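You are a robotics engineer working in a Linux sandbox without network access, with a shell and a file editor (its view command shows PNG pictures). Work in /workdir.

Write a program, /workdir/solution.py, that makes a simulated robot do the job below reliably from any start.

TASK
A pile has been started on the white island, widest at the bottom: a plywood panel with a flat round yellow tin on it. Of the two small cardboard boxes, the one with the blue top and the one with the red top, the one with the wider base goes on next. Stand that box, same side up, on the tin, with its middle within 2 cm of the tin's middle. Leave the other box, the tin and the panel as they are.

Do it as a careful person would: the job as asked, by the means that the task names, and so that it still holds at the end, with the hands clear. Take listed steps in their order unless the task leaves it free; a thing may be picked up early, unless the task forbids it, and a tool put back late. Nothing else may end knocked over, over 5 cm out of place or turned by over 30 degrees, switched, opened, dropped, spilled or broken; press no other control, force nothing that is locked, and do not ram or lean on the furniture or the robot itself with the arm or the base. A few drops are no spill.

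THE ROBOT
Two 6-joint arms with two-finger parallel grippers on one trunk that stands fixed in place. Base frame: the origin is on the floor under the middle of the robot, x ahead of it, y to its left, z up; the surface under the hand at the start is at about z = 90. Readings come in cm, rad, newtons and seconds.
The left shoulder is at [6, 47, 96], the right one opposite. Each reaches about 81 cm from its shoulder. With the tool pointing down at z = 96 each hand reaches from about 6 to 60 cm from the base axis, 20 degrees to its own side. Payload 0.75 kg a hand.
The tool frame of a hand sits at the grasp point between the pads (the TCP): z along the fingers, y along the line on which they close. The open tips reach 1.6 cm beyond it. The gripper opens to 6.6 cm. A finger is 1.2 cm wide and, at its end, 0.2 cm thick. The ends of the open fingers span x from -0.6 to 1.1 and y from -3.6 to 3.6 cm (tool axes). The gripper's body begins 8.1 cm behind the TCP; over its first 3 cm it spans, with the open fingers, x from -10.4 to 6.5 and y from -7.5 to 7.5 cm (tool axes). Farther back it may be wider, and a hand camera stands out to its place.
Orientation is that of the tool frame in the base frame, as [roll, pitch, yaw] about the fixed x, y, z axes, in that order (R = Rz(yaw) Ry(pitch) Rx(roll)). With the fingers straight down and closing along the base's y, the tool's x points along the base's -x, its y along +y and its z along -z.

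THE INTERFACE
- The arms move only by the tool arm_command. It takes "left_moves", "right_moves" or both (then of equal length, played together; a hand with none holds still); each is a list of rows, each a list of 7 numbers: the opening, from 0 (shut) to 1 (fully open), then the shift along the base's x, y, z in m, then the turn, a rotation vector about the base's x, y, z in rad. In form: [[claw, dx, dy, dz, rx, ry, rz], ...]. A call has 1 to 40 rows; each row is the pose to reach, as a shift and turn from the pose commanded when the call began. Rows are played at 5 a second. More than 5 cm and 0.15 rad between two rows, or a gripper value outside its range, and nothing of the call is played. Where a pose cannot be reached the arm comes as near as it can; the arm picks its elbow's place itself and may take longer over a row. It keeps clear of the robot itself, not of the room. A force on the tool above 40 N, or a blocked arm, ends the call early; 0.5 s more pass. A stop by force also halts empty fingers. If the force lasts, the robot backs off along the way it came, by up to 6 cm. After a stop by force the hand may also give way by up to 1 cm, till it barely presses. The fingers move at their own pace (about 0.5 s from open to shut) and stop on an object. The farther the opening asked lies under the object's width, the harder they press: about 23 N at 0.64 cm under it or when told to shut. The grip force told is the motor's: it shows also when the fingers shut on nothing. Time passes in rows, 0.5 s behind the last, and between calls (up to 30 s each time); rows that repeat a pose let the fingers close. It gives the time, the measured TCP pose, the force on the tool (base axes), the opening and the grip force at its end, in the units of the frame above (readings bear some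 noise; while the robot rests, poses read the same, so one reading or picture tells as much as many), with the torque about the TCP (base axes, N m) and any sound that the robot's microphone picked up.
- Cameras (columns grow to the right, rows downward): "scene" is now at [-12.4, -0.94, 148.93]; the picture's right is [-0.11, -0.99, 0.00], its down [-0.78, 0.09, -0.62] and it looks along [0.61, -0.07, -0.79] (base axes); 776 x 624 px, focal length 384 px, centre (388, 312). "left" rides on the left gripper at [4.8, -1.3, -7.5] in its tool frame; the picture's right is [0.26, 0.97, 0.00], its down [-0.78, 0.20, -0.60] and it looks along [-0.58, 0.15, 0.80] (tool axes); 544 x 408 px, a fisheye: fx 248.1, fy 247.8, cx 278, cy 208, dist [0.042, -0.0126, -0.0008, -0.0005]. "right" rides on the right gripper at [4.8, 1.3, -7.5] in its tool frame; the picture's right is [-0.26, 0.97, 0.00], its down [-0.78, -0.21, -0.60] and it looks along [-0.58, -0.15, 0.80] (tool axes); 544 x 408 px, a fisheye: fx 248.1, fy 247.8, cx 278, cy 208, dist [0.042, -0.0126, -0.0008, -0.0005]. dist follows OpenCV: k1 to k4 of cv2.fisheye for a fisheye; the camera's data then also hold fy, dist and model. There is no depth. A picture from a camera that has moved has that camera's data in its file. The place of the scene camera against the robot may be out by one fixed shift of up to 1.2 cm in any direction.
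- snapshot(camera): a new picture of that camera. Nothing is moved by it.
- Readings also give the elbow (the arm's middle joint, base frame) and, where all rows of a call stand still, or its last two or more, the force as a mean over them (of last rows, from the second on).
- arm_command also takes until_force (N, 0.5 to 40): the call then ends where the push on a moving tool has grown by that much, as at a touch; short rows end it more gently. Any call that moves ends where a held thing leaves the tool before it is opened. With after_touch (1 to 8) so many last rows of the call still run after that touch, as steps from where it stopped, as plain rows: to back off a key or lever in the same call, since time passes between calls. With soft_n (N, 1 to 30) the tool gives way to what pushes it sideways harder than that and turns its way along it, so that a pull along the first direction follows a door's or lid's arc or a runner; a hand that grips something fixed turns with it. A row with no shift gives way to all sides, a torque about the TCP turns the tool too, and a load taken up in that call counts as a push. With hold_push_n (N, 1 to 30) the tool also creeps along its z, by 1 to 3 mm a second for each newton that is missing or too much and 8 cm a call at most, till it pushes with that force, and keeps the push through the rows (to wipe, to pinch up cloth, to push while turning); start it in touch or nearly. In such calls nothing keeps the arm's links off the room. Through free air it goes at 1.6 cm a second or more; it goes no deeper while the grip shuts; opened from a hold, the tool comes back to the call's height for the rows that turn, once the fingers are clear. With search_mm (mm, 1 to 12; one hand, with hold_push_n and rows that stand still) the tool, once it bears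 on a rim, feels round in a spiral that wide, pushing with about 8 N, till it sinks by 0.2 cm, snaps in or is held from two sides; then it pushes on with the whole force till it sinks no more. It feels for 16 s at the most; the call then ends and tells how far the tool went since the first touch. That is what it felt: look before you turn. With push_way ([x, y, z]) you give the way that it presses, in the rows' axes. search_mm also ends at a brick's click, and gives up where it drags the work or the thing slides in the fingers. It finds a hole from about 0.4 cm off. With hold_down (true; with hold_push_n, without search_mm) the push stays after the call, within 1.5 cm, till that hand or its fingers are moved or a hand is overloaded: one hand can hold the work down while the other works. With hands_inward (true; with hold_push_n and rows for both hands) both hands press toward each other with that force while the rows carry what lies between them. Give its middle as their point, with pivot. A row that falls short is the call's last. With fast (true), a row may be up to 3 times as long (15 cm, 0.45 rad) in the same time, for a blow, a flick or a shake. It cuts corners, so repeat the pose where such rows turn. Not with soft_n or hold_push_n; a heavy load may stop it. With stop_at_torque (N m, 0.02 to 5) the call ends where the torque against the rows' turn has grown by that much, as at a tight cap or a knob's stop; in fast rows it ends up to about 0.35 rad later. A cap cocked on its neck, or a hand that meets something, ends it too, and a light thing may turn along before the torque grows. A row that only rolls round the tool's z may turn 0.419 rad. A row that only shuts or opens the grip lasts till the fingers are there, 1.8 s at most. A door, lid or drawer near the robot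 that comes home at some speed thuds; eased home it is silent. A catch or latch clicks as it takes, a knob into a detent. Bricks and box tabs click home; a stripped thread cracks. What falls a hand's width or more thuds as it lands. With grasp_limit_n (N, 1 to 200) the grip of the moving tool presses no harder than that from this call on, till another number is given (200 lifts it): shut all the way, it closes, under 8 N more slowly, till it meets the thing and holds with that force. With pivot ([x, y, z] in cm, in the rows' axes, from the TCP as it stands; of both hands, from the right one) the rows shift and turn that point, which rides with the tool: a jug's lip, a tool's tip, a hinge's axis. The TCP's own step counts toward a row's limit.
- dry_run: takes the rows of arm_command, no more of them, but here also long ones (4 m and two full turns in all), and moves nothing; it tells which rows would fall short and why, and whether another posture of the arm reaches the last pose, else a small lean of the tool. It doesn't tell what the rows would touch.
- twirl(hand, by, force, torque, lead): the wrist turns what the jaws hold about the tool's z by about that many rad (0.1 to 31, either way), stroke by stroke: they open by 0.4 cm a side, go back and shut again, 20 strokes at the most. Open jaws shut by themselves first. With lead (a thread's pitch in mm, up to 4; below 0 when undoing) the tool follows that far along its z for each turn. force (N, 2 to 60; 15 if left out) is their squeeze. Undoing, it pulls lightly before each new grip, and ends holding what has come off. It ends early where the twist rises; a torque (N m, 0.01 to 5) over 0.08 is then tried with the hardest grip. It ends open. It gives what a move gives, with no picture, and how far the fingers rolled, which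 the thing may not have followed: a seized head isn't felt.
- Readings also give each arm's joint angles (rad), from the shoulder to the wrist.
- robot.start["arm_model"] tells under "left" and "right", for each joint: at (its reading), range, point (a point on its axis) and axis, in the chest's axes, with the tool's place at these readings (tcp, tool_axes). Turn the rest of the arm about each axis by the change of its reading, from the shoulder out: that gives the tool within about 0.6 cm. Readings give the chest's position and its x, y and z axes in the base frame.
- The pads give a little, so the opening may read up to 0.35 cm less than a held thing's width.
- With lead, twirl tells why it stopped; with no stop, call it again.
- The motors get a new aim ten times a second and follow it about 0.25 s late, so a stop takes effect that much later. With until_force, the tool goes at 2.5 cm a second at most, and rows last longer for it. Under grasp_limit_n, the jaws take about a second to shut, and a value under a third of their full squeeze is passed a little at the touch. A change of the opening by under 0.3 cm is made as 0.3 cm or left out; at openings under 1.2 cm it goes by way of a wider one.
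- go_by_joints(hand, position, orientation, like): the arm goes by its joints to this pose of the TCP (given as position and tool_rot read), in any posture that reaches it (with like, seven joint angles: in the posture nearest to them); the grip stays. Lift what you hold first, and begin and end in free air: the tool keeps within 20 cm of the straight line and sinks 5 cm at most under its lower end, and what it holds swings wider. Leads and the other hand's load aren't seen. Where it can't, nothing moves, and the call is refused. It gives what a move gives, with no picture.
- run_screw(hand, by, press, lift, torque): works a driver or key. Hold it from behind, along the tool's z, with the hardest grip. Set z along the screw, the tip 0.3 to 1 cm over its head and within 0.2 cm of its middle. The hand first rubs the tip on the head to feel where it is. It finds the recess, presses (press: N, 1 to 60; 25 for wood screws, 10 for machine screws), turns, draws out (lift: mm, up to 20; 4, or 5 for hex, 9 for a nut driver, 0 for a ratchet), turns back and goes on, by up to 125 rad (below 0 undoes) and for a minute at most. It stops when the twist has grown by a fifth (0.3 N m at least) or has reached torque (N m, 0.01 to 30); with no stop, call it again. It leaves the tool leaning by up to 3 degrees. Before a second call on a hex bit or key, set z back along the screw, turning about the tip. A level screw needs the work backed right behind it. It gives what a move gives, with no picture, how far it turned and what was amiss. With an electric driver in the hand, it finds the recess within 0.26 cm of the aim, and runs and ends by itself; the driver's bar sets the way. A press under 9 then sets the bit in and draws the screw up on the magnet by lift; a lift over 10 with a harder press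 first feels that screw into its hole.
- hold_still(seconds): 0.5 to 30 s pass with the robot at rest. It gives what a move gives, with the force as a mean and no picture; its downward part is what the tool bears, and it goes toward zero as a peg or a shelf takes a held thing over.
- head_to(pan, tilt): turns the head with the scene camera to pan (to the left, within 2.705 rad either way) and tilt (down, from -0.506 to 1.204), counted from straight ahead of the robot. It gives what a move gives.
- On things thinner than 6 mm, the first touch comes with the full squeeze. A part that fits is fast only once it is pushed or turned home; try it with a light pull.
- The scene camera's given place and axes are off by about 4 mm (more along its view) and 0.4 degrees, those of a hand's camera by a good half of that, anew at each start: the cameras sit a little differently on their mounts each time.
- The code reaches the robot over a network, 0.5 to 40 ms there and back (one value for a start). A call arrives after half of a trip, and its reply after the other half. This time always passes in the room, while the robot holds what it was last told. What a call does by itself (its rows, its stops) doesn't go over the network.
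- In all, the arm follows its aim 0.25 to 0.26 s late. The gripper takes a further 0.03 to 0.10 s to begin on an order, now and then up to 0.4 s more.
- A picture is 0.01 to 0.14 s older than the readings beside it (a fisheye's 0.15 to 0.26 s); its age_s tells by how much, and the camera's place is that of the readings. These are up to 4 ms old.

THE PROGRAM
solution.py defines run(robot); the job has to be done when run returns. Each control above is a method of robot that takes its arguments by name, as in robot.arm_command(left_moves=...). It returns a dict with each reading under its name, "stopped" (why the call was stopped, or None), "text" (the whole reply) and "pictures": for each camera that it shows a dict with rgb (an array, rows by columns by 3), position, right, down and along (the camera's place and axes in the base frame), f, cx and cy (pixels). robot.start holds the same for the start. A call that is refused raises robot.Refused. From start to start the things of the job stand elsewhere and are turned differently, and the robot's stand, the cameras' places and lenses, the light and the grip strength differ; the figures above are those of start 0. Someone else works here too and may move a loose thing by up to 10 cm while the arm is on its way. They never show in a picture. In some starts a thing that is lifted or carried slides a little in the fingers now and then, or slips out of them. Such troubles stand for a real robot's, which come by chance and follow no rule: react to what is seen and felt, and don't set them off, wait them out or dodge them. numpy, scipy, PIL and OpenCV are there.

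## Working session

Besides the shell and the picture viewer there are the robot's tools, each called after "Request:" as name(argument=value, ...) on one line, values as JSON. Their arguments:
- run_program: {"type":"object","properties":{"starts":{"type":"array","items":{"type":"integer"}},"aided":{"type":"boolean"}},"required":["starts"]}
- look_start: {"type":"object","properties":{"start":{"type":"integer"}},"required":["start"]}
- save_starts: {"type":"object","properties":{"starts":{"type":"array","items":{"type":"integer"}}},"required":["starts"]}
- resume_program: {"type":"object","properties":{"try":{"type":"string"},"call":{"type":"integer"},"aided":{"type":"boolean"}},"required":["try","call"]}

Start 0 reads:
clock: 0.0
left_position: [28.0, 7.69, 112.27]
left_tool_rot: [3.131, -0.007, 3.141]
left_wrist_force: [-0.2, 1.1, -0.9]
left_torque: [-0.08, -0.04, -0.02]
left_gripper_width: 6.59
left_grip_force: 0.0
left_joint angles: [1.061, 0.412, 0.0, 0.778, 0.002, 1.965, 1.059]
left_elbow: [14.48, 31.8, 121.11]
right_position: [31.49, -16.31, 110.15]
right_tool_rot: [-3.133, -0.007, -3.138]
right_wrist_force: [-1.1, 0.6, -1.0]
right_torque: [0.06, -0.04, 0.02]
right_gripper_width: 6.59
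right_grip_force: 0.1
right_joint angles: [0.878, 0.159, 0.0, 1.23, 0.0, 1.765, 0.874]
right_elbow: [12.81, -38.8, 124.71]
chest position: [-0.0, 0.01, 95.99]
chest axes: [[1.0, 0.0, 0.0], [0.0, 1.0, 0.0], [0.0, 0.0, 1.0]]
head pan, tilt: [-0.113, 0.904]
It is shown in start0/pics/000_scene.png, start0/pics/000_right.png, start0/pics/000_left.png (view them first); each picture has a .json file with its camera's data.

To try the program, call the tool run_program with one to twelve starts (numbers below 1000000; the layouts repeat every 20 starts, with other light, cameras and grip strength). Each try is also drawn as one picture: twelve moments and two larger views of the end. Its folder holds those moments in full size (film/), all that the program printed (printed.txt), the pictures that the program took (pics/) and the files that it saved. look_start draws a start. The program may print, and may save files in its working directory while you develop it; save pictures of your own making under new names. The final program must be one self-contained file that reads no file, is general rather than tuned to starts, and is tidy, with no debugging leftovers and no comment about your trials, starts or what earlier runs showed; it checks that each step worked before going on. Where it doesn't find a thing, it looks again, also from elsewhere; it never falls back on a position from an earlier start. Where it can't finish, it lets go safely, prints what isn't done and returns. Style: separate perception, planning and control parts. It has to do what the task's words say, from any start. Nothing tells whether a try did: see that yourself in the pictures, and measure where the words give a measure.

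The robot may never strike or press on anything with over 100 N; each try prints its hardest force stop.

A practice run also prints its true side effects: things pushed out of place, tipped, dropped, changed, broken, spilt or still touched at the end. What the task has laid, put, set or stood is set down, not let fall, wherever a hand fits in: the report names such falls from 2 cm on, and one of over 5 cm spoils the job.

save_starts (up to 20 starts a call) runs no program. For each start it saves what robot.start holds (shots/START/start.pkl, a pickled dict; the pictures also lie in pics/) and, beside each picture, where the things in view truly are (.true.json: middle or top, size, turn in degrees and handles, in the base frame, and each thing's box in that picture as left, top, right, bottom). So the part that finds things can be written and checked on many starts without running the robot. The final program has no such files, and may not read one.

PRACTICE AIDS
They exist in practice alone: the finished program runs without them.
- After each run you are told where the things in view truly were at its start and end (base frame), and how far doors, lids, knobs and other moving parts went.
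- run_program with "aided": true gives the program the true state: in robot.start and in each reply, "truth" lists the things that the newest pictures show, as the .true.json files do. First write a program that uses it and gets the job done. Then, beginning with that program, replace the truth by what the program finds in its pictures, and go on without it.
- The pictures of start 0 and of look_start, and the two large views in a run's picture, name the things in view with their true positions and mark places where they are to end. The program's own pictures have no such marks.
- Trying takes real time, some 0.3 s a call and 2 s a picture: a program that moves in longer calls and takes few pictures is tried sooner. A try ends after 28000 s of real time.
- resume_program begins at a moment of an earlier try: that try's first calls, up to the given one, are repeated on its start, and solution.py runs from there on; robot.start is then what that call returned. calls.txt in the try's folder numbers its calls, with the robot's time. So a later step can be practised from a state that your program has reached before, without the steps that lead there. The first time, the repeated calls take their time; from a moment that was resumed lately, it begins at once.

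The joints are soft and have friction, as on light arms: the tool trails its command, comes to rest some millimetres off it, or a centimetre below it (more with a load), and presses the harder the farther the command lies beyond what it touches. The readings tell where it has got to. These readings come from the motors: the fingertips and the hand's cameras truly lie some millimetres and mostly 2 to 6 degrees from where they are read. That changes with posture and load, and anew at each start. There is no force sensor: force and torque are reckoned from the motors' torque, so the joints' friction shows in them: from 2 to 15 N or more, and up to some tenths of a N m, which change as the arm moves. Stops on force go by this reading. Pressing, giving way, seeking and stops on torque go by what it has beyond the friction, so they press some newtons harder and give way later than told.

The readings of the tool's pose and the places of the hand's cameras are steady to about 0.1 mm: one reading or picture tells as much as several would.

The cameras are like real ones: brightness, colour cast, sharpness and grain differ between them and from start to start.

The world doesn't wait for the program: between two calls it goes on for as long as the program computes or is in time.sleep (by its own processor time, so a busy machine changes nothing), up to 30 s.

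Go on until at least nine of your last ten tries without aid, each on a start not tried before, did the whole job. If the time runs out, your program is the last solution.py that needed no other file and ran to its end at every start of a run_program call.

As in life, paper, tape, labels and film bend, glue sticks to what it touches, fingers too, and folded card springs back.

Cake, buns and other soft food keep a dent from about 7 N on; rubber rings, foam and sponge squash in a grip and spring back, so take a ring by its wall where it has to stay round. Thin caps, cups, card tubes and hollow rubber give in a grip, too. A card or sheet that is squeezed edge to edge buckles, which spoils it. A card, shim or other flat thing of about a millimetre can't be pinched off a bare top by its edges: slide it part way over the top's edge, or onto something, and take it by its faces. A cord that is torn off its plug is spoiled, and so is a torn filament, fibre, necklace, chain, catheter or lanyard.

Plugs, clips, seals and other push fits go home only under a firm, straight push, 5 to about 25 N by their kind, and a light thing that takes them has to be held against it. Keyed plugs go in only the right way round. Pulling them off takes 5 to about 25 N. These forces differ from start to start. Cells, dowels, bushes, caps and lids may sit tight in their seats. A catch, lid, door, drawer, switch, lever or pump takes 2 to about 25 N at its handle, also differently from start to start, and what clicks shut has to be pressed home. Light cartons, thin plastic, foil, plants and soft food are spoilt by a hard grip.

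```bash
cd /workdir; ls -laR . | head -50; cat start0/pics/*.json; nproc; python3 -c "import cv2, scipy, numpy; print(cv2.__version__, scipy.__version__, numpy.__version__)"
```

```text
.:
total 16
drwxr-xr-x  4 agent agent 4096 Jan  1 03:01 .
drwxr-xr-x 22 root  root  4096 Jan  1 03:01 ..
drwxr-xr-x  2 agent agent 4096 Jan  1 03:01 pics
drwxr-xr-x  3 agent agent 4096 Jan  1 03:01 start0

./pics:
total 8
drwxr-xr-x 2 agent agent 4096 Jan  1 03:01 .
drwxr-xr-x 4 agent agent 4096 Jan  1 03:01 ..

./start0:
total 12
drwxr-xr-x 3 agent agent 4096 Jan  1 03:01 .
drwxr-xr-x 4 agent agent 4096 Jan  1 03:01 ..
drwxr-xr-x 2 agent agent 4096 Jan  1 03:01 pics

./start0/pics:
total 1456
drwxr-xr-x 2 agent agent   4096 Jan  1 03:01 .
drwxr-xr-x 3 agent agent   4096 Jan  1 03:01 ..
-rw-r--r-- 1 agent agent    271 Jan  1  1970 000_left.json
-rw-r--r-- 1 agent agent 327295 Jan  1  1970 000_left.png
-rw-r--r-- 1 agent agent    275 Jan  1  1970 000_right.json
-rw-r--r-- 1 agent agent 335497 Jan  1  1970 000_right.png
-rw-r--r-- 1 agent agent    194 Jan  1  1970 000_scene.json
-rw-r--r-- 1 agent agent 803065 Jan  1  1970 000_scene.png
{"position": [23.18, 6.27, 119.88], "right": [-0.2561, 0.9666, 0.013], "down": [0.7794, 0.1984, 0.5942], "along": [0.5718, 0.1623, -0.8042], "f": 248.1, "cx": 278.0, "cy": 208.0, "fy": 247.8, "dist": [0.042, -0.0126, -0.0008, -0.0005], "model": "fisheye", "age_s": 0.176}{"position": [26.77, -15.02, 117.6], "right": [0.2519, 0.9677, -0.0092], "down": [0.7803, -0.1975, 0.5934], "along": [0.5725, -0.1566, -0.8048], "f": 248.1, "cx": 278.0, "cy": 208.0, "fy": 247.8, "dist": [0.042, -0.0126, -0.0008, -0.0005], "model": "fisheye", "age_s": 0.248}{"position": [-12.4, -0.94, 148.93], "right": [-0.113, -0.9936, 0.0], "down": [-0.781, 0.0888, -0.6182], "along": [0.6143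, -0.0698, -0.786], "f": 384.3, "cx": 388.0, "cy": 312.0, "age_s": 0.034}2
4.12.0 1.16.1 2.3.5
```

View /workdir/start0/pics/000_scene.png

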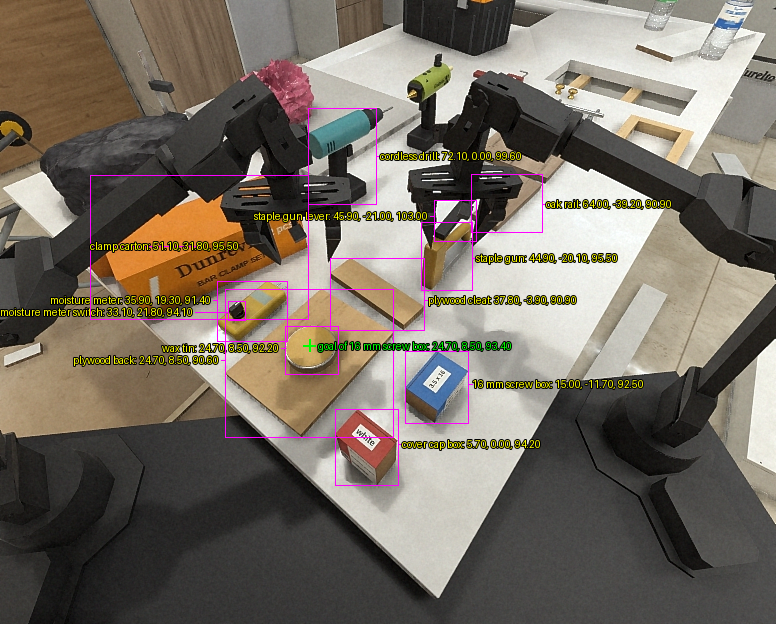

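View /workdir/start0/pics/000_right.png

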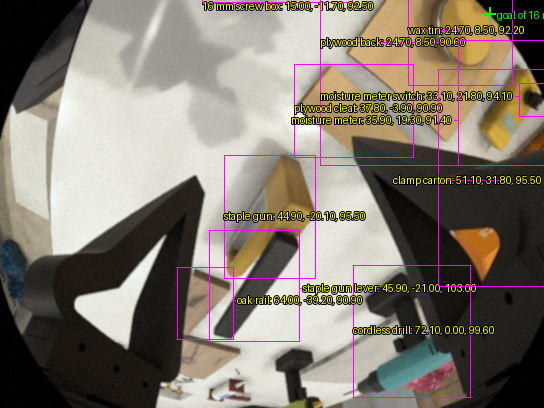

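View /workdir/start0/pics/000_left.png

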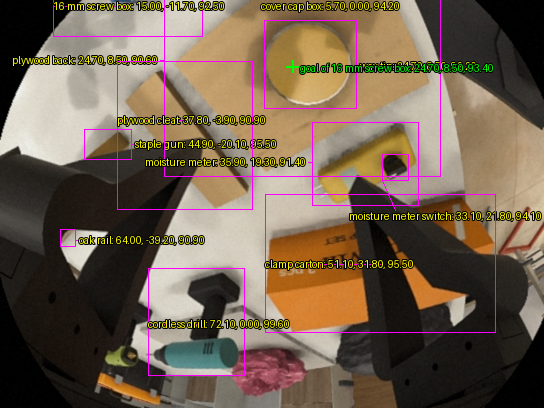

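Request:
save_starts(starts=[0,1,2,3,4,5,6,7,8,9,10,11,12,13,14,15,16,17,18,19])

```text
shots/0: start.pkl, pics/000_scene.true.json, pics/000_right.true.json, pics/000_left.true.json
shots/1: start.pkl, pics/000_scene.true.json, pics/000_right.true.json, pics/000_left.true.json
shots/2: start.pkl, pics/000_scene.true.json, pics/000_right.true.json, pics/000_left.true.json
shots/3: start.pkl, pics/000_scene.true.json, pics/000_right.true.json, pics/000_left.true.json
shots/4: start.pkl, pics/000_scene.true.json, pics/000_right.true.json, pics/000_left.true.json
shots/5: start.pkl, pics/000_scene.true.json, pics/000_right.true.json, pics/000_left.true.json
shots/6: start.pkl, pics/000_scene.true.json, pics/000_right.true.json, pics/000_left.true.json
shots/7: start.pkl, pics/000_scene.true.json, pics/000_right.true.json, pics/000_left.true.json
shots/8: start.pkl, pics/000_scene.true.json, pics/000_right.true.json, pics/000_left.true.json
shots/9: start.pkl, pics/000_scene.true.json, pics/000_right.true.json, pics/000_left.true.json
shots/10: start.pkl, pics/000_scene.true.json, pics/000_right.true.json, pics/000_left.true.json
shots/11: start.pkl, pics/000_scene.true.json, pics/000_right.true.json, pics/000_left.true.json
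shots/12: start.pkl, pics/000_scene.true.json, pics/000_right.true.json, pics/000_left.true.json
shots/13: start.pkl, pics/000_scene.true.json, pics/000_right.true.json, pics/000_left.true.json
shots/14: start.pkl, pics/000_scene.true.json, pics/000_right.true.json, pics/000_left.true.json
shots/15: start.pkl, pics/000_scene.true.json, pics/000_right.true.json, pics/000_left.true.json
shots/16: start.pkl, pics/000_scene.true.json, pics/000_right.true.json, pics/000_left.true.json
shots/17: start.pkl, pics/000_scene.true.json, pics/000_right.true.json, pics/000_left.true.json
shots/18: start.pkl, pics/000_scene.true.json, pics/000_right.true.json, pics/000_left.true.json
shots/19: start.pkl, pics/000_scene.true.json, pics/000_right.true.json, pics/000_left.true.json
```

```bash
cd /workdir; ls -R shots | head -40
```

```text
shots:
0
1
10
11
12
13
14
15
16
17
18
19
2
3
4
5
6
7
8
9

shots/0:
pics
start.pkl

shots/0/pics:
000_left.json
000_left.png
000_left.true.json
000_right.json
000_right.png
000_right.true.json
000_scene.json
000_scene.png
000_scene.true.json

shots/1:
pics
start.pkl
```

```bash
cd /workdir; cat shots/0/pics/000_scene.true.json; echo; python3 -c "
import pickle
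d=pickle.load(open('shots/0/start.pkl','rb'))
for k,v in d.items():
    if k=='pictures':
        for c,p in v.items(): print(c,{a:(b if a!='rgb' else b.shape) for a,b in p.items()})
    else: print(k,repr(v))
"
```

```text
{"time_s": 0.0, "things": [{"name": "16 mm screw box", "centre": [15.0, -11.7, 92.5], "size": [8.5, 6.0, 5.0], "yaw": -45.0, "tilt": 0, "foot_top_z": [90.0, 95.0], "box": [405, 351, 468, 423]}, {"name": "wax tin", "centre": [24.7, 8.5, 92.2], "size": [9.0, 9.0, 2.0], "yaw": -135.0, "tilt": 0, "foot_top_z": [91.2, 93.1], "box": [285, 326, 338, 374]}, {"name": "staple gun lever", "centre": [45.9, -21.0, 103.0], "handles": [[48.6, -23.5, 103.5]], "moves": "turns", "axis": [0.67, 0.74, 0.0], "pivot": [40.4, -16.1, 101.8], "now": -0.0, "shut_open": [0.0, 22.0], "box": [434, 200, 476, 241]}, {"name": "staple gun", "centre": [44.9, -20.1, 95.5], "size": [2.8, 17.6, 11.0], "yaw": -132.0, "tilt": 0, "foot_top_z": [90.0, 101.0], "box": [421, 222, 472, 290]}, {"name": "plywood back", "centre": [24.7, 8.5, 90.6], "size": [24.0, 18.0, 1.2], "yaw": -43.0, "tilt": 0, "foot_top_z": [90.0, 91.2], "box": [225, 289, 393, 437]}, {"name": "plywood cleat", "centre": [37.8, -3.9, 90.9], "size": [20.0, 6.0, 1.8], "yaw": -138.0, "tilt": 0, "foot_top_z": [90.0, 91.8], "box": [330, 258, 424, 330]}, {"name": "moisture meter switch", "centre": [33.1, 21.8, 94.1], "handles": [[33.1, 21.8, 94.7]], "moves": "turns", "axis": [0.0, 0.0, -1.0], "pivot": [33.1, 21.8, 92.8], "now": 0.0, "shut_open": [0.0, 90.0], "box": [228, 301, 245, 320]}, {"name": "moisture meter", "centre": [35.9, 19.3, 91.4], "size": [5.5, 14.5, 2.8], "yaw": -132.0, "tilt": 0, "foot_top_z": [90.0, 92.8], "box": [217, 281, 287, 341]}, {"name": "cover cap box", "centre": [5.7, 0.0, 94.2], "size": [7.0, 4.5, 8.5], "yaw":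 -135.0, "tilt": 0, "foot_top_z": [90.0, 98.5], "box": [335, 409, 398, 485]}, {"name": "clamp carton", "centre": [51.1, 31.8, 95.5], "size": [40.0, 17.5, 11.0], "yaw": -60.0, "tilt": 0, "foot_top_z": [90.0, 101.0], "box": [90, 175, 308, 319]}, {"name": "cordless drill", "centre": [72.1, 0.0, 99.6], "size": [7.0, 17.0, 19.3], "yaw": 41.0, "tilt": 0, "foot_top_z": [90.0, 109.3], "box": [308, 108, 376, 204]}, {"name": "oak rail", "centre": [64.0, -39.2, 90.9], "size": [22.0, 7.0, 1.8], "yaw": -47.0, "tilt": 0, "foot_top_z": [90.0, 91.8], "box": [471, 174, 542, 232]}]}
stopped None
text 'clock: 0.0\nleft_position: [28.0, 7.69, 112.27]\nleft_tool_rot: [3.131, -0.007, 3.141]\nleft_wrist_force: [-0.2, 1.1, -0.9]\nleft_torque: [-0.08, -0.04, -0.02]\nleft_gripper_width: 6.59\nleft_grip_force: 0.0\nleft_joint angles: [1.061, 0.412, 0.0, 0.778, 0.002, 1.965, 1.059]\nleft_elbow: [14.48, 31.8, 121.11]\nright_position: [31.49, -16.31, 110.15]\nright_tool_rot: [-3.133, -0.007, -3.138]\nright_wrist_force: [-1.1, 0.6, -1.0]\nright_torque: [0.06, -0.04, 0.02]\nright_gripper_width: 6.59\nright_grip_force: 0.1\nright_joint angles: [0.878, 0.159, 0.0, 1.23, 0.0, 1.765, 0.874]\nright_elbow: [12.81, -38.8, 124.71]\nchest position: [-0.0, 0.01, 95.99]\nchest axes: [[1.0, 0.0, 0.0], [0.0, 1.0, 0.0], [0.0, 0.0, 1.0]]\nhead pan, tilt: [-0.113, 0.904]'
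clock 0.0
left_position [28.0, 7.69, 112.27]
left_tool_rot [3.131, -0.007, 3.141]
left_wrist_force [-0.2, 1.1, -0.9]
left_torque [-0.08, -0.04, -0.02]
left_gripper_width 6.59
left_grip_force 0.0
left_joint angles [1.061, 0.412, 0.0, 0.778, 0.002, 1.965, 1.059]
left_elbow [14.48, 31.8, 121.11]
right_position [31.49, -16.31, 110.15]
right_tool_rot [-3.133, -0.007, -3.138]
right_wrist_force [-1.1, 0.6, -1.0]
right_torque [0.06, -0.04, 0.02]
right_gripper_width 6.59
right_grip_force 0.1
right_joint angles [0.878, 0.159, 0.0, 1.23, 0.0, 1.765, 0.874]
right_elbow [12.81, -38.8, 124.71]
chest position [-0.0, 0.01, 95.99]
chest axes [[1.0, 0.0, 0.0], [0.0, 1.0, 0.0], [0.0, 0.0, 1.0]]
head pan, tilt [-0.113, 0.904]
scene {'position': array([-12.4 ,  -0.94, 148.93]), 'right': array([-0.113 , -0.9936,  0.    ]), 'down': array([-0.781 ,  0.0888, -0.6182]), 'along': array([ 0.6143, -0.0698, -0.786 ]), 'f': 384.3, 'cx': 388.0, 'cy': 312.0, 'age_s': 0.034, 'rgb': (624, 776, 3)}
right {'position': array([ 26.77, -15.02, 117.6 ]), 'right': array([ 0.2519,  0.9677, -0.0092]), 'down': array([ 0.7803, -0.1975,  0.5934]), 'along': array([ 0.5725, -0.1566, -0.8048]), 'f': 248.1, 'cx': 278.0, 'cy': 208.0, 'fy': 247.8, 'dist': array([ 0.042 , -0.0126, -0.0008, -0.0005]), 'model': 'fisheye', 'age_s': 0.248, 'rgb': (408, 544, 3)}
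left {'position': array([ 23.18,   6.27, 119.88]), 'right': array([-0.2561,  0.9666,  0.013 ]), 'down': array([0.7794, 0.1984, 0.5942]), 'along': array([ 0.5718,  0.1623, -0.8042]), 'f': 248.1, 'cx': 278.0, 'cy': 208.0, 'fy': 247.8, 'dist': array([ 0.042 , -0.0126, -0.0008, -0.0005]), 'model': 'fisheye', 'age_s': 0.176, 'rgb': (408, 544, 3)}
arm_model {'left': {'at': [1.06029, 0.41207, 0.0, 0.77824, 0.00122, 1.96472, 1.05924], 'range': [[-3.05433, 3.05433], [-1.81514, 1.22173], [0.0, 0.0], [0.03491, 3.10669], [-3.05433, 3.05433], [-1.8326, 2.19911], [-3.05433, 3.05433]], 'point': [[6.0, 47.0, -4.81], [6.0, 47.0, 0.0], [6.0, 47.0, 0.0], [14.54, 31.76, 25.1], [23.61, 15.55, 32.53], [28.15, 7.45, 36.25], [28.07, 7.57, 25.77]], 'axis': [[0.0, 0.0, -1.0], [0.8725, 0.4886, 0.0], [0.0, 0.0, 0.0], [0.8725, 0.4886, 0.0], [-0.4536, 0.8101, -0.3714], [0.8727, 0.4882, -0.0012], [0.0076, -0.0112, 0.9999]], 'slides': [False, False, False, False, False, False, False], 'tcp': [28.0, 7.67, 16.27], 'tool_axes': [[-1.0, 0.0007, 0.0068], [0.0007, 0.9999, 0.0112], [-0.0068, 0.0112, -0.9999]]}, 'right': {'at': [0.87773, 0.15848, 0.0, 1.22993, 0.00052, 1.76435, 0.87406], 'range': [[-3.05433, 3.05433], [-1.81514, 1.22173], [0.0, 0.0], [0.03491, 3.10669], [-3.05433, 3.05433], [-1.8326, 2.19911], [-3.05433, 3.05433]], 'point': [[6.0, -47.0, -4.8], [6.0, -47.0, 0.0], [6.0, -47.0, 0.0], [12.78, -38.84, 28.68], [25.35, -23.71, 32.31], [31.63, -16.14, 34.13], [31.55, -16.23, 23.66]], 'axis': [[0.0, 0.0, 1.0], [-0.7693, 0.6389, 0.0], [0.0, 0.0, 0.0], [-0.7693, 0.6389, 0.0], [0.6283, 0.7565, 0.1815], [-0.7693, 0.6389, 0.0005], [-0.0075, -0.0082, -0.9999]], 'slides': [False, False, False, False, False, False, False], 'tcp': [31.49, -16.31, 14.16], 'tool_axes': [[-1.0, -0.0029, 0.0067], [-0.0029, 1.0, -0.0082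], [-0.0067, -0.0082, -0.9999]]}}
```

```bash
cd /workdir; mkdir -p dev; python3 -c "
from PIL import Image, ImageDraw
for g in range(5):
    W=Image.new('RGB',(776*2,624*2))
    for i in range(4):
        s=g*4+i
        im=Image.open(f'shots/{s}/pics/000_scene.png').convert('RGB')
        ImageDraw.Draw(im).text((5,5),str(s),fill=(255,0,0))
        W.paste(im,((i%2)*776,(i//2)*624))
    W.save(f'dev/m{g}.png')
"
```

```text
(no output)
```

View /workdir/dev/m0.png

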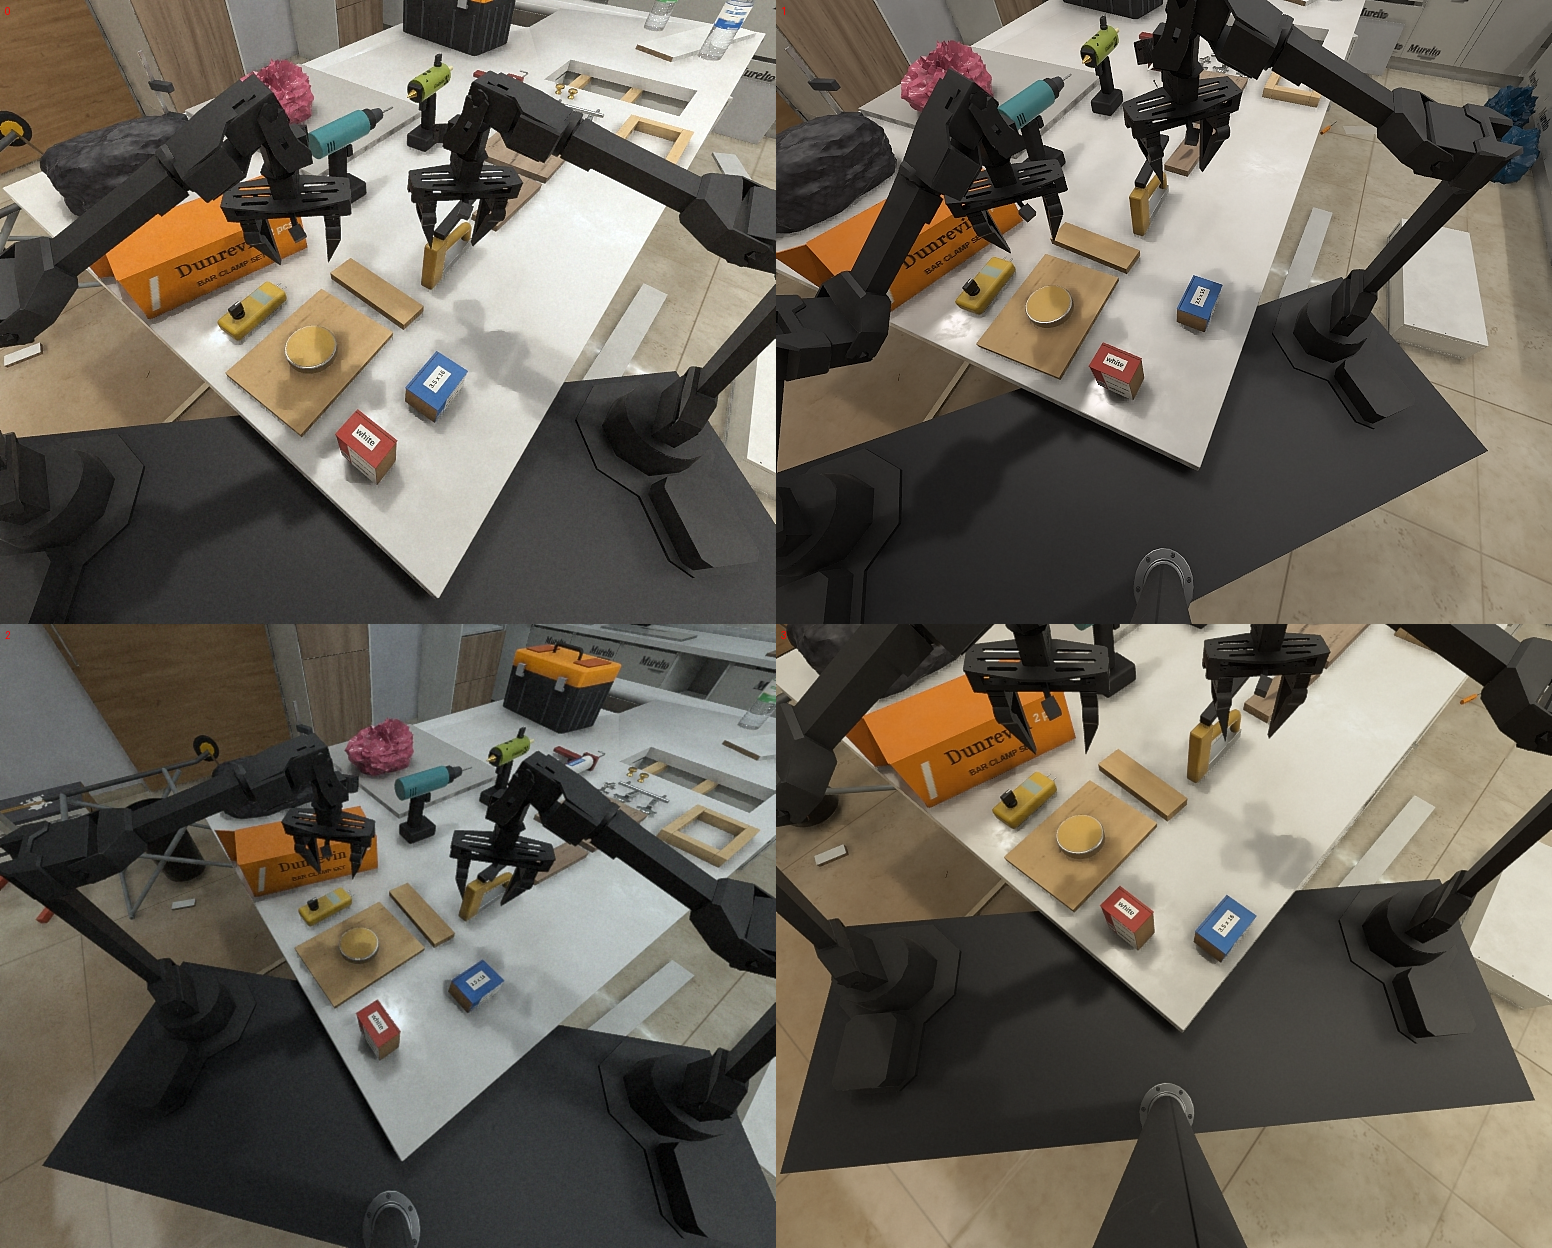

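View /workdir/dev/m1.png

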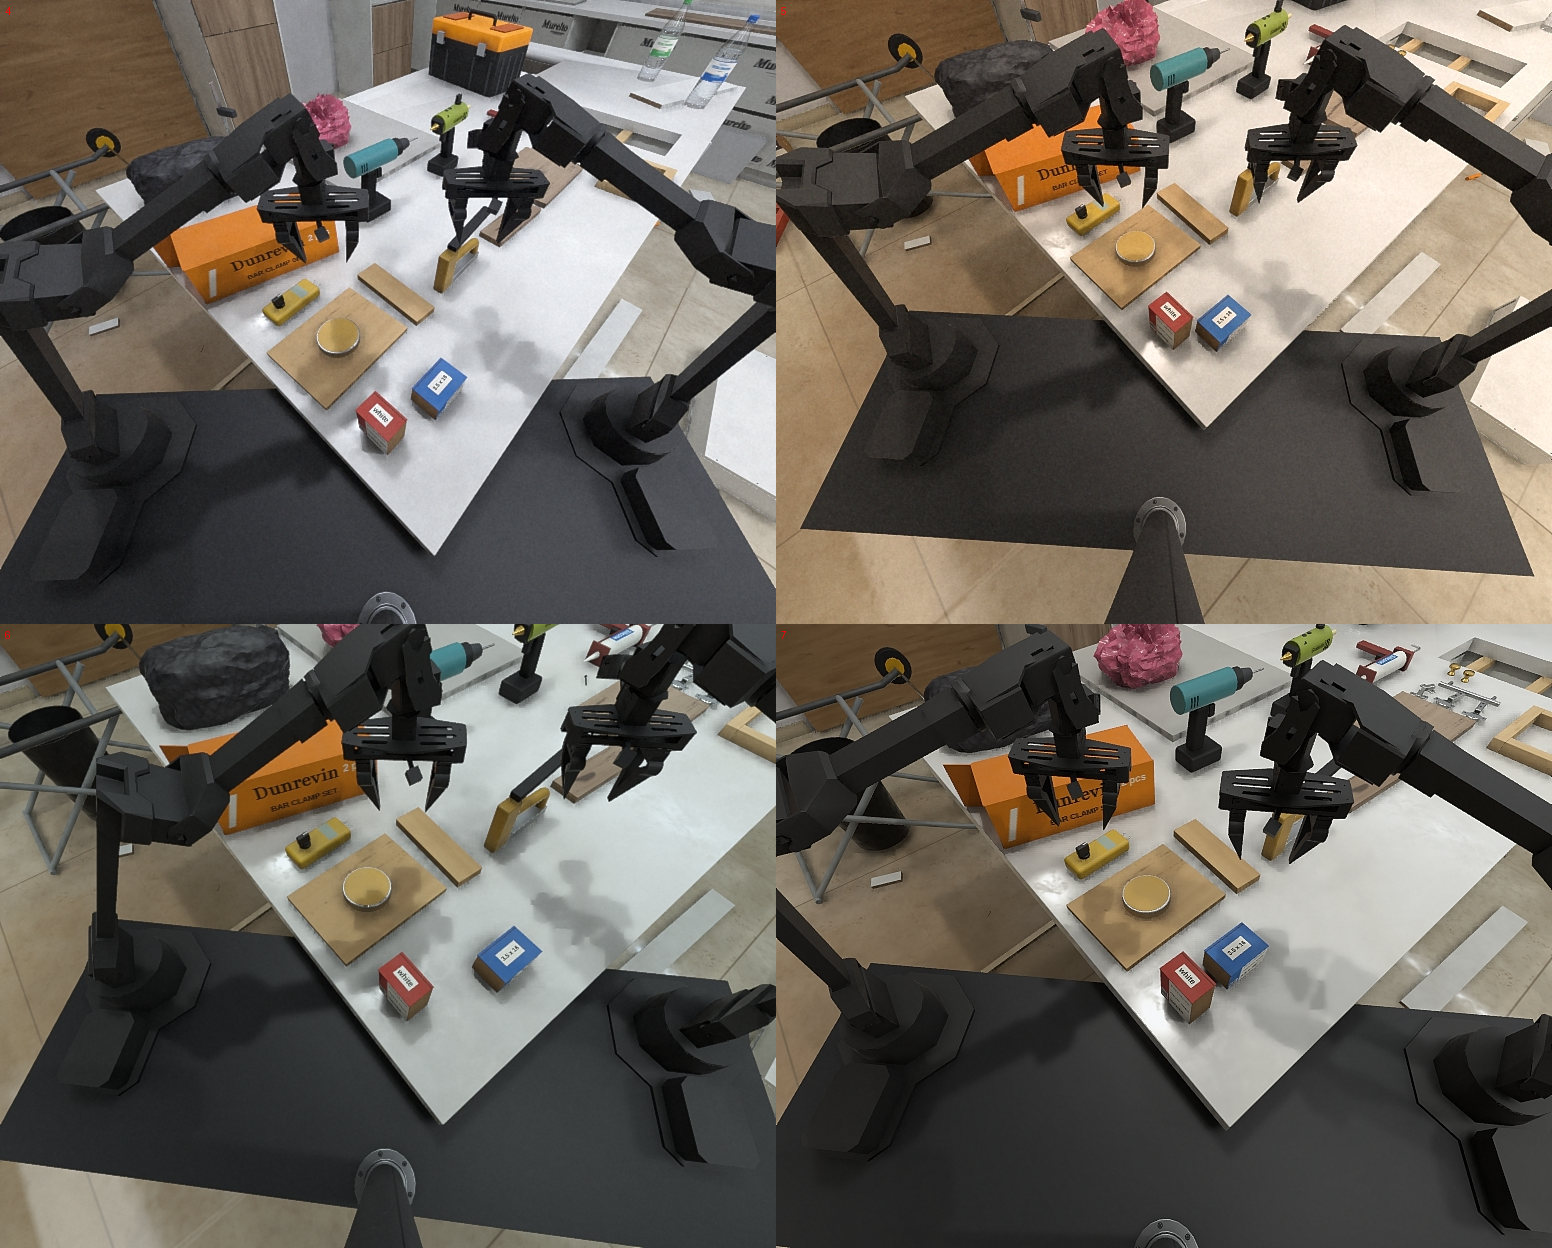

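```bash
cd /workdir; python3 -c "
import json,pickle
names={}
for s in range(20):
    T={}
    for c in ['scene','left','right']:
        for t in json.load(open(f'shots/{s}/pics/000_{c}.true.json'))['things']: T[t['name']]=t
    d=pickle.load(open(f'shots/{s}/start.pkl','rb'))
    print(s,'L',d['left_position'],'R',d['right_position'],d['head pan, tilt'],d['pictures']['scene']['position'],d['pictures']['scene']['f'],d['chest position'])
    for n,t in T.items():
        names.setdefault(n,[]).append(s)
        if 'box' in n or 'tin' in n or 'back' in n: print('    ',n,t['centre'],t.get('size'),t.get('yaw'))
print(names)
"
```

```text
0 L [28.0, 7.69, 112.27] R [31.49, -16.31, 110.15] [-0.113, 0.904] [-12.4   -0.94 148.93] 384.3 [-0.0, 0.01, 95.99]
     16 mm screw box [15.0, -11.7, 92.5] [8.5, 6.0, 5.0] -45.0
     wax tin [24.7, 8.5, 92.2] [9.0, 9.0, 2.0] -135.0
     plywood back [24.7, 8.5, 90.6] [24.0, 18.0, 1.2] -43.0
     cover cap box [5.7, 0.0, 94.2] [7.0, 4.5, 8.5] -135.0
1 L [28.9, 2.82, 109.98] R [27.6, -22.21, 116.46] [-0.372, 1.009] [-13.6   -2.76 148.09] 339.4 [0.01, -0.01, 96.01]
     16 mm screw box [17.9, -22.4, 92.5] [8.5, 6.0, 5.0] -45.0
     wax tin [28.3, 4.9, 92.2] [9.0, 9.0, 2.0] -135.0
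     plywood back [28.3, 4.9, 90.6] [24.0, 18.0, 1.2] -43.0
     cover cap box [9.2, -3.5, 94.2] [7.0, 4.5, 8.5] -135.0
2 L [29.29, 19.98, 110.25] R [27.9, -7.93, 110.04] [0.182, 0.93] [-12.66   1.48 148.71] 301.5 [-0.0, -0.0, 96.0]
     16 mm screw box [18.8, -10.3, 92.5] [8.5, 6.0, 5.0] -45.0
     wax tin [24.7, 15.6, 92.2] [9.0, 9.0, 2.0] -135.0
     plywood back [24.7, 15.6, 90.6] [24.0, 18.0, 1.2] -43.0
     cover cap box [5.7, 7.1, 94.2] [7.0, 4.5, 8.5] -135.0
3 L [27.22, 10.1, 113.43] R [31.59, -16.1, 110.13] [-0.087, 1.201] [-14.65  -0.54 146.78] 348.5 [0.0, 0.0, 96.0]
     16 mm screw box [6.9, -12.1, 92.5] [8.5, 6.0, 5.0] -45.0
     wax tin [28.3, 12.0, 92.2] [9.0, 9.0, 2.0] -135.0
     plywood back [28.3, 12.0, 90.6] [24.0, 18.0, 1.2] -43.0
     cover cap box [9.2, 3.5, 94.2] [7.0, 4.5, 8.5] -135.0
4 L [27.56, 9.29, 113.13] R [30.88, -17.41, 113.63] [-0.037, 0.915] [-12.42  -0.3  148.85] 320.0 [-0.01, -0.01, 96.0]
     16 mm screw box [12.4, -10.7, 92.5] [8.5, 6.0, 5.0] -45.0
     wax tin [24.7, 8.5, 92.2] [9.0, 9.0, 2.0] -135.0
     plywood back [24.7, 8.5, 90.6] [24.0, 18.0, 1.2] -43.0
     cover cap box [5.7, 0.0, 94.2] [7.0, 4.5, 8.5] -135.0
5 L [27.56, 9.21, 110.05] R [30.46, -18.12, 110.16] [0.054, 1.077] [-13.61   0.38 147.6 ] 313.3 [0.0, 0.01, 96.01]
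     16 mm screw box [13.9, -10.2, 92.5] [8.5, 6.0, 5.0] -45.0
     wax tin [31.8, 8.5, 92.2] [9.0, 9.0, 2.0] -135.0
     plywood back [31.8, 8.5, 90.6] [24.0, 18.0, 1.2] -43.0
     cover cap box [12.7, 0.0, 94.2] [7.0, 4.5, 8.5] -135.0
6 L [28.84, 3.66, 109.98] R [34.02, -24.35, 110.21] [0.11, 1.082] [-13.69   0.77 147.56] 360.1 [0.01, -0.0, 95.99]
     16 mm screw box [13.1, -16.2, 92.5] [8.5, 6.0, 5.0] -45.0
     wax tin [24.7, 8.5, 92.2] [9.0, 9.0, 2.0] -135.0
     plywood back [24.7, 8.5, 90.6] [24.0, 18.0, 1.2] -43.0
     cover cap box [5.7, 0.0, 94.2] [7.0, 4.5, 8.5] -135.0
7 L [31.19, 16.89, 110.13] R [27.27, -9.87, 110.1] [0.094, 0.995] [-13.     0.72 148.21] 387.2 [0.01, -0.02, 96.01]
     16 mm screw box [20.3, -7.6, 92.5] [8.5, 6.0, 5.0] -45.0
     wax tin [31.8, 8.5, 92.2] [9.0, 9.0, 2.0] -135.0
     plywood back [31.8, 8.5, 90.6] [24.0, 18.0, 1.2] -43.0
     cover cap box [12.7, 0.0, 94.2] [7.0, 4.5, 8.5] -135.0
8 L [30.94, 17.33, 112.53] R [28.71, -4.26, 109.96] [-0.084, 1.107] [-13.87  -0.57 147.39] 397.0 [-0.01, 0.0, 96.0]
     16 mm screw box [24.7, -6.8, 92.5] [8.5, 6.0, 5.0] -45.0
     wax tin [24.7, 15.6, 92.2] [9.0, 9.0, 2.0] -135.0
     plywood back [24.7, 15.6, 90.6] [24.0, 18.0, 1.2] -43.0
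     cover cap box [5.7, 7.1, 94.2] [7.0, 4.5, 8.5] -135.0
9 L [29.99, 19.0, 110.14] R [28.4, -5.91, 110.04] [0.349, 1.052] [-13.84   2.49 147.78] 318.5 [-0.0, 0.01, 96.01]
     16 mm screw box [18.2, -7.9, 92.5] [8.5, 6.0, 5.0] -45.0
     wax tin [24.7, 15.6, 92.2] [9.0, 9.0, 2.0] -135.0
     plywood back [24.7, 15.6, 90.6] [24.0, 18.0, 1.2] -43.0
     cover cap box [5.7, 7.1, 94.2] [7.0, 4.5, 8.5] -135.0
10 L [28.9, 2.71, 109.94] R [27.81, -21.91, 112.86] [-0.096, 0.841] [-11.99  -0.84 149.47] 333.4 [0.01, 0.01, 95.99]
     16 mm screw box [20.2, -16.0, 92.5] [8.5, 6.0, 5.0] -45.0
     wax tin [28.3, 4.9, 92.2] [9.0, 9.0, 2.0] -135.0
     plywood back [28.3, 4.9, 90.6] [24.0, 18.0, 1.2] -43.0
     cover cap box [9.2, -3.5, 94.2] [7.0, 4.5, 8.5] -135.0
11 L [28.78, 3.94, 109.96] R [29.27, -20.01, 110.22] [-0.258, 0.874] [-12.45  -2.17 149.18] 292.2 [0.0, 0.01, 95.98]
     16 mm screw box [13.6, -17.3, 92.5] [8.5, 6.0, 5.0] -45.0
     wax tin [31.8, 8.5, 92.2] [9.0, 9.0, 2.0] -135.0
     plywood back [31.8, 8.5, 90.6] [24.0, 18.0, 1.2] -43.0
     cover cap box [12.7, 0.0, 94.2] [7.0, 4.5, 8.5] -135.0
12 L [28.75, 4.0, 109.99] R [34.37, -23.88, 110.18] [-0.367, 0.939] [-13.12  -2.91 148.65] 326.6 [0.01, 0.0, 95.99]
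     16 mm screw box [19.7, -18.7, 92.5] [8.5, 6.0, 5.0] -45.0
     wax tin [24.7, 8.5, 92.2] [9.0, 9.0, 2.0] -135.0
     plywood back [24.7, 8.5, 90.6] [24.0, 18.0, 1.2] -43.0
     cover cap box [5.7, 0.0, 94.2] [7.0, 4.5, 8.5] -135.0
13 L [28.55, 5.27, 110.04] R [29.3, -19.93, 113.79] [-0.246, 0.834] [-12.18  -2.13 149.54] 323.1 [-0.02, 0.01, 95.98]
     16 mm screw box [33.4, -19.4, 92.5] [8.5, 6.0, 5.0] -45.0
     wax tin [31.8, 8.5, 92.2] [9.0, 9.0, 2.0] -135.0
     plywood back [31.8, 8.5, 90.6] [24.0, 18.0, 1.2] -43.0
     cover cap box [12.7, 0.0, 94.2] [7.0, 4.5, 8.5] -135.0
14 L [28.45, 5.81, 110.0] R [35.99, -27.0, 110.15] [-0.117, 1.108] [-13.9   -0.8  147.38] 380.1 [0.01, 0.01, 96.01]
     16 mm screw box [27.5, -17.6, 92.5] [8.5, 6.0, 5.0] -45.0
     wax tin [24.7, 8.5, 92.2] [9.0, 9.0, 2.0] -135.0
     plywood back [24.7, 8.5, 90.6] [24.0, 18.0, 1.2] -43.0
     cover cap box [5.7, 0.0, 94.2] [7.0, 4.5, 8.5] -135.0
15 L [27.73, 8.57, 110.07] R [30.37, -18.22, 110.21] [0.175, 0.942] [-12.73   1.4  148.62] 315.1 [0.0, -0.0, 95.99]
     16 mm screw box [18.5, -11.8, 92.5] [8.5, 6.0, 5.0] -45.0
     wax tin [31.8, 8.5, 92.2] [9.0, 9.0, 2.0] -135.0
     plywood back [31.8, 8.5, 90.6] [24.0, 18.0, 1.2] -43.0
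     cover cap box [12.7, 0.0, 94.2] [7.0, 4.5, 8.5] -135.0
16 L [28.13, 7.29, 110.02] R [31.11, -17.04, 113.25] [-0.113, 1.18] [-14.5   -0.7  146.91] 373.1 [-0.02, -0.0, 95.99]
     16 mm screw box [3.5, -12.1, 92.5] [8.5, 6.0, 5.0] -45.0
     wax tin [24.7, 8.5, 92.2] [9.0, 9.0, 2.0] -135.0
     plywood back [24.7, 8.5, 90.6] [24.0, 18.0, 1.2] -43.0
     cover cap box [5.7, 0.0, 94.2] [7.0, 4.5, 8.5] -135.0
17 L [31.64, 16.08, 110.21] R [26.48, -11.89, 110.15] [-0.044, 1.047] [-13.37  -0.32 147.82] 367.1 [-0.01, -0.0, 96.01]
     16 mm screw box [27.2, -6.8, 92.5] [8.5, 6.0, 5.0] -45.0
     wax tin [31.8, 8.5, 92.2] [9.0, 9.0, 2.0] -135.0
     plywood back [31.8, 8.5, 90.6] [24.0, 18.0, 1.2] -43.0
     cover cap box [12.7, 0.0, 94.2] [7.0, 4.5, 8.5] -135.0
18 L [27.04, 10.48, 110.09] R [26.53, -11.71, 110.18] [-0.311, 1.03] [-13.59  -2.29 147.94] 355.3 [-0.02, 0.0, 96.0]
     16 mm screw box [21.9, -12.2, 92.5] [8.5, 6.0, 5.0] -45.0
     wax tin [24.7, 8.5, 92.2] [9.0, 9.0, 2.0] -135.0
     plywood back [24.7, 8.5, 90.6] [24.0, 18.0, 1.2] -43.0
     cover cap box [5.7, 0.0, 94.2] [7.0, 4.5, 8.5] -135.0
19 L [27.83, 8.29, 110.07] R [31.04, -17.06, 110.14] [-0.234, 0.869] [-12.36  -1.99 149.23] 290.9 [-0.0, -0.01, 96.01]
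     16 mm screw box [12.9, -13.2, 92.5] [8.5, 6.0, 5.0] -45.0
     wax tin [28.3, 12.0, 92.2] [9.0, 9.0, 2.0] -135.0
     plywood back [28.3, 12.0, 90.6] [24.0, 18.0, 1.2] -43.0
     cover cap box [9.2, 3.5, 94.2] [7.0, 4.5, 8.5] -135.0
{'16 mm screw box': [0, 1, 2, 3, 4, 5, 6, 7, 8, 9, 10, 11, 12, 13, 14, 15, 16, 17, 18, 19], 'wax tin': [0, 1, 2, 3, 4, 5, 6, 7, 8, 9, 10, 11, 12, 13, 14, 15, 16, 17, 18, 19], 'staple gun lever': [0, 1, 2, 3, 4, 5, 6, 7, 8, 9, 10, 11, 12, 13, 14, 15, 16, 17, 18, 19], 'staple gun': [0, 1, 2, 3, 4, 5, 6, 7, 8, 9, 10, 11, 12, 13, 14, 15, 16, 17, 18, 19], 'plywood back': [0, 1, 2, 3, 4, 5, 6, 7, 8, 9, 10, 11, 12, 13, 14, 15, 16, 17, 18, 19], 'plywood cleat': [0, 1, 2, 3, 4, 5, 6, 7, 8, 9, 10, 11, 12, 13, 14, 15, 16, 17, 18, 19], 'moisture meter switch': [0, 1, 2, 3, 4, 5, 6, 7, 8, 9, 10, 11, 12, 13, 14, 15, 16, 17, 18, 19], 'moisture meter': [0, 1, 2, 3, 4, 5, 6, 7, 8, 9, 10, 11, 12, 13, 14, 15, 16, 17, 18, 19], 'cover cap box': [0, 1, 2, 3, 4, 5, 6, 7, 8, 9, 10, 11, 12, 13, 14, 15, 16, 17, 18, 19], 'clamp carton': [0, 1, 2, 3, 4, 5, 6, 7, 8, 9, 10, 11, 12, 13, 14, 15, 16, 17, 18, 19], 'cordless drill': [0, 2, 6, 8, 9, 12, 14], 'oak rail': [0, 6, 12, 14], 'drill trigger': [8]}
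```

```bash
cd /workdir; cat > dev/kin.py <<'E'
import numpy as np, pickle, json
from scipy.spatial.transform import Rotation as Rot
from scipy.optimize import least_squares
class Arm:
    def __init__(s,start,side):
        m=start['arm_model'][side]; s.at=np.array(m['at']); s.rng=np.array(m['range']); s.pt=np.array(m['point'])+start['chest position']; s.ax=np.array(m['axis'])
        s.tcp=np.array(m['tcp'])+start['chest position']; s.R=np.array(m['tool_axes']).T
        s.idx=[0,1,3,4,5,6]
    def fk(s,q):
        R=np.eye(3); t=np.zeros(3)
        for i in s.idx:
            r=Rot.from_rotvec(s.ax[i]/np.linalg.norm(s.ax[i])*(q[i]-s.at[i])).as_matrix()
            t=t+R@(s.pt[i]-r@s.pt[i]); R=R@r
        return R@s.tcp+t, R@s.R
    def ik(s,p,R,q0):
        def f(x):
            q=np.zeros(7); q[s.idx]=x; a,b=s.fk(q)
            return np.r_[a-p,20*Rot.from_matrix(b@R.T).as_rotvec()]
        r=least_squares(f,np.array(q0)[s.idx]); q=np.zeros(7); q[s.idx]=r.x
        return q,np.linalg.norm(r.fun)
def tool(head,tilt,top):
    h=np.array([np.cos(head),np.sin(head),0]); z=np.sin(tilt)*h+np.cos(tilt)*np.array([0,0,-1.]); x=np.cos(tilt)*h+np.sin(tilt)*np.array([0,0,1.])
    if not top: x=-x
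    return np.c_[x,np.cross(z,x),z]
if __name__=='__main__':
    np.set_printoptions(precision=2,suppress=True)
    d=pickle.load(open('shots/0/start.pkl','rb')); A=Arm(d,'right')
    print(A.fk(np.zeros(7)))
    for top in (0,1):
      for tilt in (20,30,40):
        print('top',top,'tilt',tilt)
        for p,h in [((15,-11.7,93),135),((3.5,-12.1,93),135),((33.4,-19.4,93),135),((17.9,-22.4,93),135),((24.7,15.6,99),75),((24.7,15.6,99),100),((31.8,8.5,99),70),((31.8,8.5,99),100)]:
            q0=A.at.copy(); q0[6]=1.8 if top else -1
            q,e=A.ik(np.array(p),tool(np.radians(h),np.radians(tilt),top),q0); print('  ',p,h,q,round(e,2))
E
python3 dev/kin.py
python3 -c "
from PIL import Image, ImageDraw
W=Image.new('RGB',(544*3,408*2))
for i,(s,c) in enumerate([(1,'right'),(2,'right'),(8,'right'),(13,'right'),(6,'left'),(17,'right')]):
    W.paste(Image.open(f'shots/{s}/pics/000_{c}.png').convert('RGB'),((i%3)*544,(i//3)*408))
W.save('dev/h.png')"
```

```text
(array([ 11.93, -47.  , 175.96]), array([[ 1., -0., -0.],
       [ 0.,  1., -0.],
       [ 0.,  0.,  1.]]))
top 0 tilt 20
   (15, -11.7, 93) 135 [ 1.14  0.03  0.    2.02  0.39  0.99 -1.41] 0.0
   (3.5, -12.1, 93) 135 [ 1.49 -0.07  0.    2.14  0.35  0.86 -1.06] 0.0
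   (33.4, -19.4, 93) 135 [ 0.62  0.21  0.    1.78  0.36  1.23 -1.88] 0.0
   (17.9, -22.4, 93) 135 [ 0.87 -0.2   0.    2.29  0.4   1.06 -1.69] 0.0
   (24.7, 15.6, 99) 75 [ 1.28  1.02  0.    0.2   0.01  1.53 -0.03] 1.3
   (24.7, 15.6, 99) 100 [ 1.23  1.02  0.    0.2   0.17  1.55 -0.48] 1.83
   (31.8, 8.5, 99) 70 [ 1.12  0.74  0.    0.71  0.03  1.35 -0.1 ] 0.0
   (31.8, 8.5, 99) 100 [ 1.07  0.85  0.    0.51  0.22  1.51 -0.66] 0.0
top 0 tilt 30
   (15, -11.7, 93) 135 [ 1.05  0.03  0.    2.09  0.62  0.97 -1.65] 0.0
   (3.5, -12.1, 93) 135 [ 1.41 -0.1   0.    2.24  0.62  0.78 -1.35] 0.0
   (33.4, -19.4, 93) 135 [ 0.54  0.25  0.    1.78  0.53  1.29 -2.01] 0.0
   (17.9, -22.4, 93) 135 [ 0.75 -0.18  0.    2.32  0.59  1.1  -1.91] 0.0
   (24.7, 15.6, 99) 75 [ 1.28  0.79  0.    0.66  0.02  1.17 -0.04] 0.0
   (24.7, 15.6, 99) 100 [ 1.2   0.91  0.    0.44  0.27  1.34 -0.55] 0.0
   (31.8, 8.5, 99) 70 [ 1.12  0.57  0.    1.05  0.06  1.   -0.12] 0.0
   (31.8, 8.5, 99) 100 [ 1.03  0.67  0.    0.88  0.36  1.2  -0.78] 0.0
top 0 tilt 40
   (15, -11.7, 93) 135 [ 0.97  0.05  0.    2.14  0.85  1.   -1.88] 0.0
   (3.5, -12.1, 93) 135 [ 1.32 -0.11  0.    2.33  0.93  0.76 -1.68] 0.0
   (33.4, -19.4, 93) 135 [ 0.47  0.3   0.    1.77  0.67  1.37 -2.13] 0.0
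   (17.9, -22.4, 93) 135 [ 0.64 -0.12  0.    2.35  0.76  1.17 -2.12] 0.0
   (24.7, 15.6, 99) 75 [ 1.27  0.64  0.    1.01  0.03  0.8  -0.05] 0.0
   (24.7, 15.6, 99) 100 [ 1.17  0.72  0.    0.87  0.43  0.99 -0.71] 0.0
   (31.8, 8.5, 99) 70 [ 1.11  0.47  0.    1.29  0.11  0.69 -0.17] 0.0
   (31.8, 8.5, 99) 100 [ 0.99  0.58  0.    1.11  0.56  0.98 -0.96] 0.0
top 1 tilt 20
   (15, -11.7, 93) 135 [1.14 0.03 0.   2.02 0.39 0.99 1.73] 0.0
   (3.5, -12.1, 93) 135 [ 1.49 -0.07  0.    2.14  0.35  0.86  2.08] 0.0
   (33.4, -19.4, 93) 135 [0.61 0.21 0.   1.78 0.37 1.23 1.26] 0.0
   (17.9, -22.4, 93) 135 [ 0.87 -0.2   0.    2.29  0.4   1.06  1.45] 0.0
   (24.7, 15.6, 99) 75 [1.28 1.02 0.   0.2  0.01 1.53 3.11] 1.3
   (24.7, 15.6, 99) 100 [1.23 1.02 0.   0.2  0.17 1.55 2.66] 1.83
   (31.8, 8.5, 99) 70 [1.12 0.74 0.   0.71 0.03 1.34 3.04] 0.0
   (31.8, 8.5, 99) 100 [1.07 0.85 0.   0.51 0.22 1.51 2.48] 0.0
top 1 tilt 30
   (15, -11.7, 93) 135 [1.05 0.03 0.   2.09 0.62 0.97 1.49] 0.0
   (3.5, -12.1, 93) 135 [ 1.41 -0.1   0.    2.24  0.62  0.78  1.79] 0.0
   (33.4, -19.4, 93) 135 [0.54 0.25 0.   1.78 0.53 1.29 1.13] 0.0
   (17.9, -22.4, 93) 135 [ 0.75 -0.18  0.    2.32  0.6   1.1   1.23] 0.0
   (24.7, 15.6, 99) 75 [1.28 0.79 0.   0.66 0.02 1.16 3.1 ] 0.0
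   (24.7, 15.6, 99) 100 [1.2  0.91 0.   0.45 0.27 1.34 2.59] 0.0
   (31.8, 8.5, 99) 70 [1.12 0.57 0.   1.05 0.06 0.99 3.02] 0.0
   (31.8, 8.5, 99) 100 [1.03 0.67 0.   0.88 0.36 1.2  2.36] 0.0
top 1 tilt 40
   (15, -11.7, 93) 135 [0.97 0.05 0.   2.14 0.85 1.   1.26] 0.0
   (3.5, -12.1, 93) 135 [ 1.32 -0.11  0.    2.33  0.93  0.76  1.46] 0.0
   (33.4, -19.4, 93) 135 [0.47 0.3  0.   1.77 0.67 1.37 1.01] 0.0
   (17.9, -22.4, 93) 135 [ 0.64 -0.12  0.    2.35  0.76  1.17  1.02] 0.0
   (24.7, 15.6, 99) 75 [1.27 0.63 0.   1.01 0.03 0.79 3.09] 0.0
   (24.7, 15.6, 99) 100 [1.17 0.71 0.   0.87 0.43 0.99 2.43] 0.0
   (31.8, 8.5, 99) 70 [1.11 0.47 0.   1.29 0.11 0.69 2.97] 0.0
   (31.8, 8.5, 99) 100 [0.99 0.58 0.   1.11 0.56 0.98 2.18] 0.0
```

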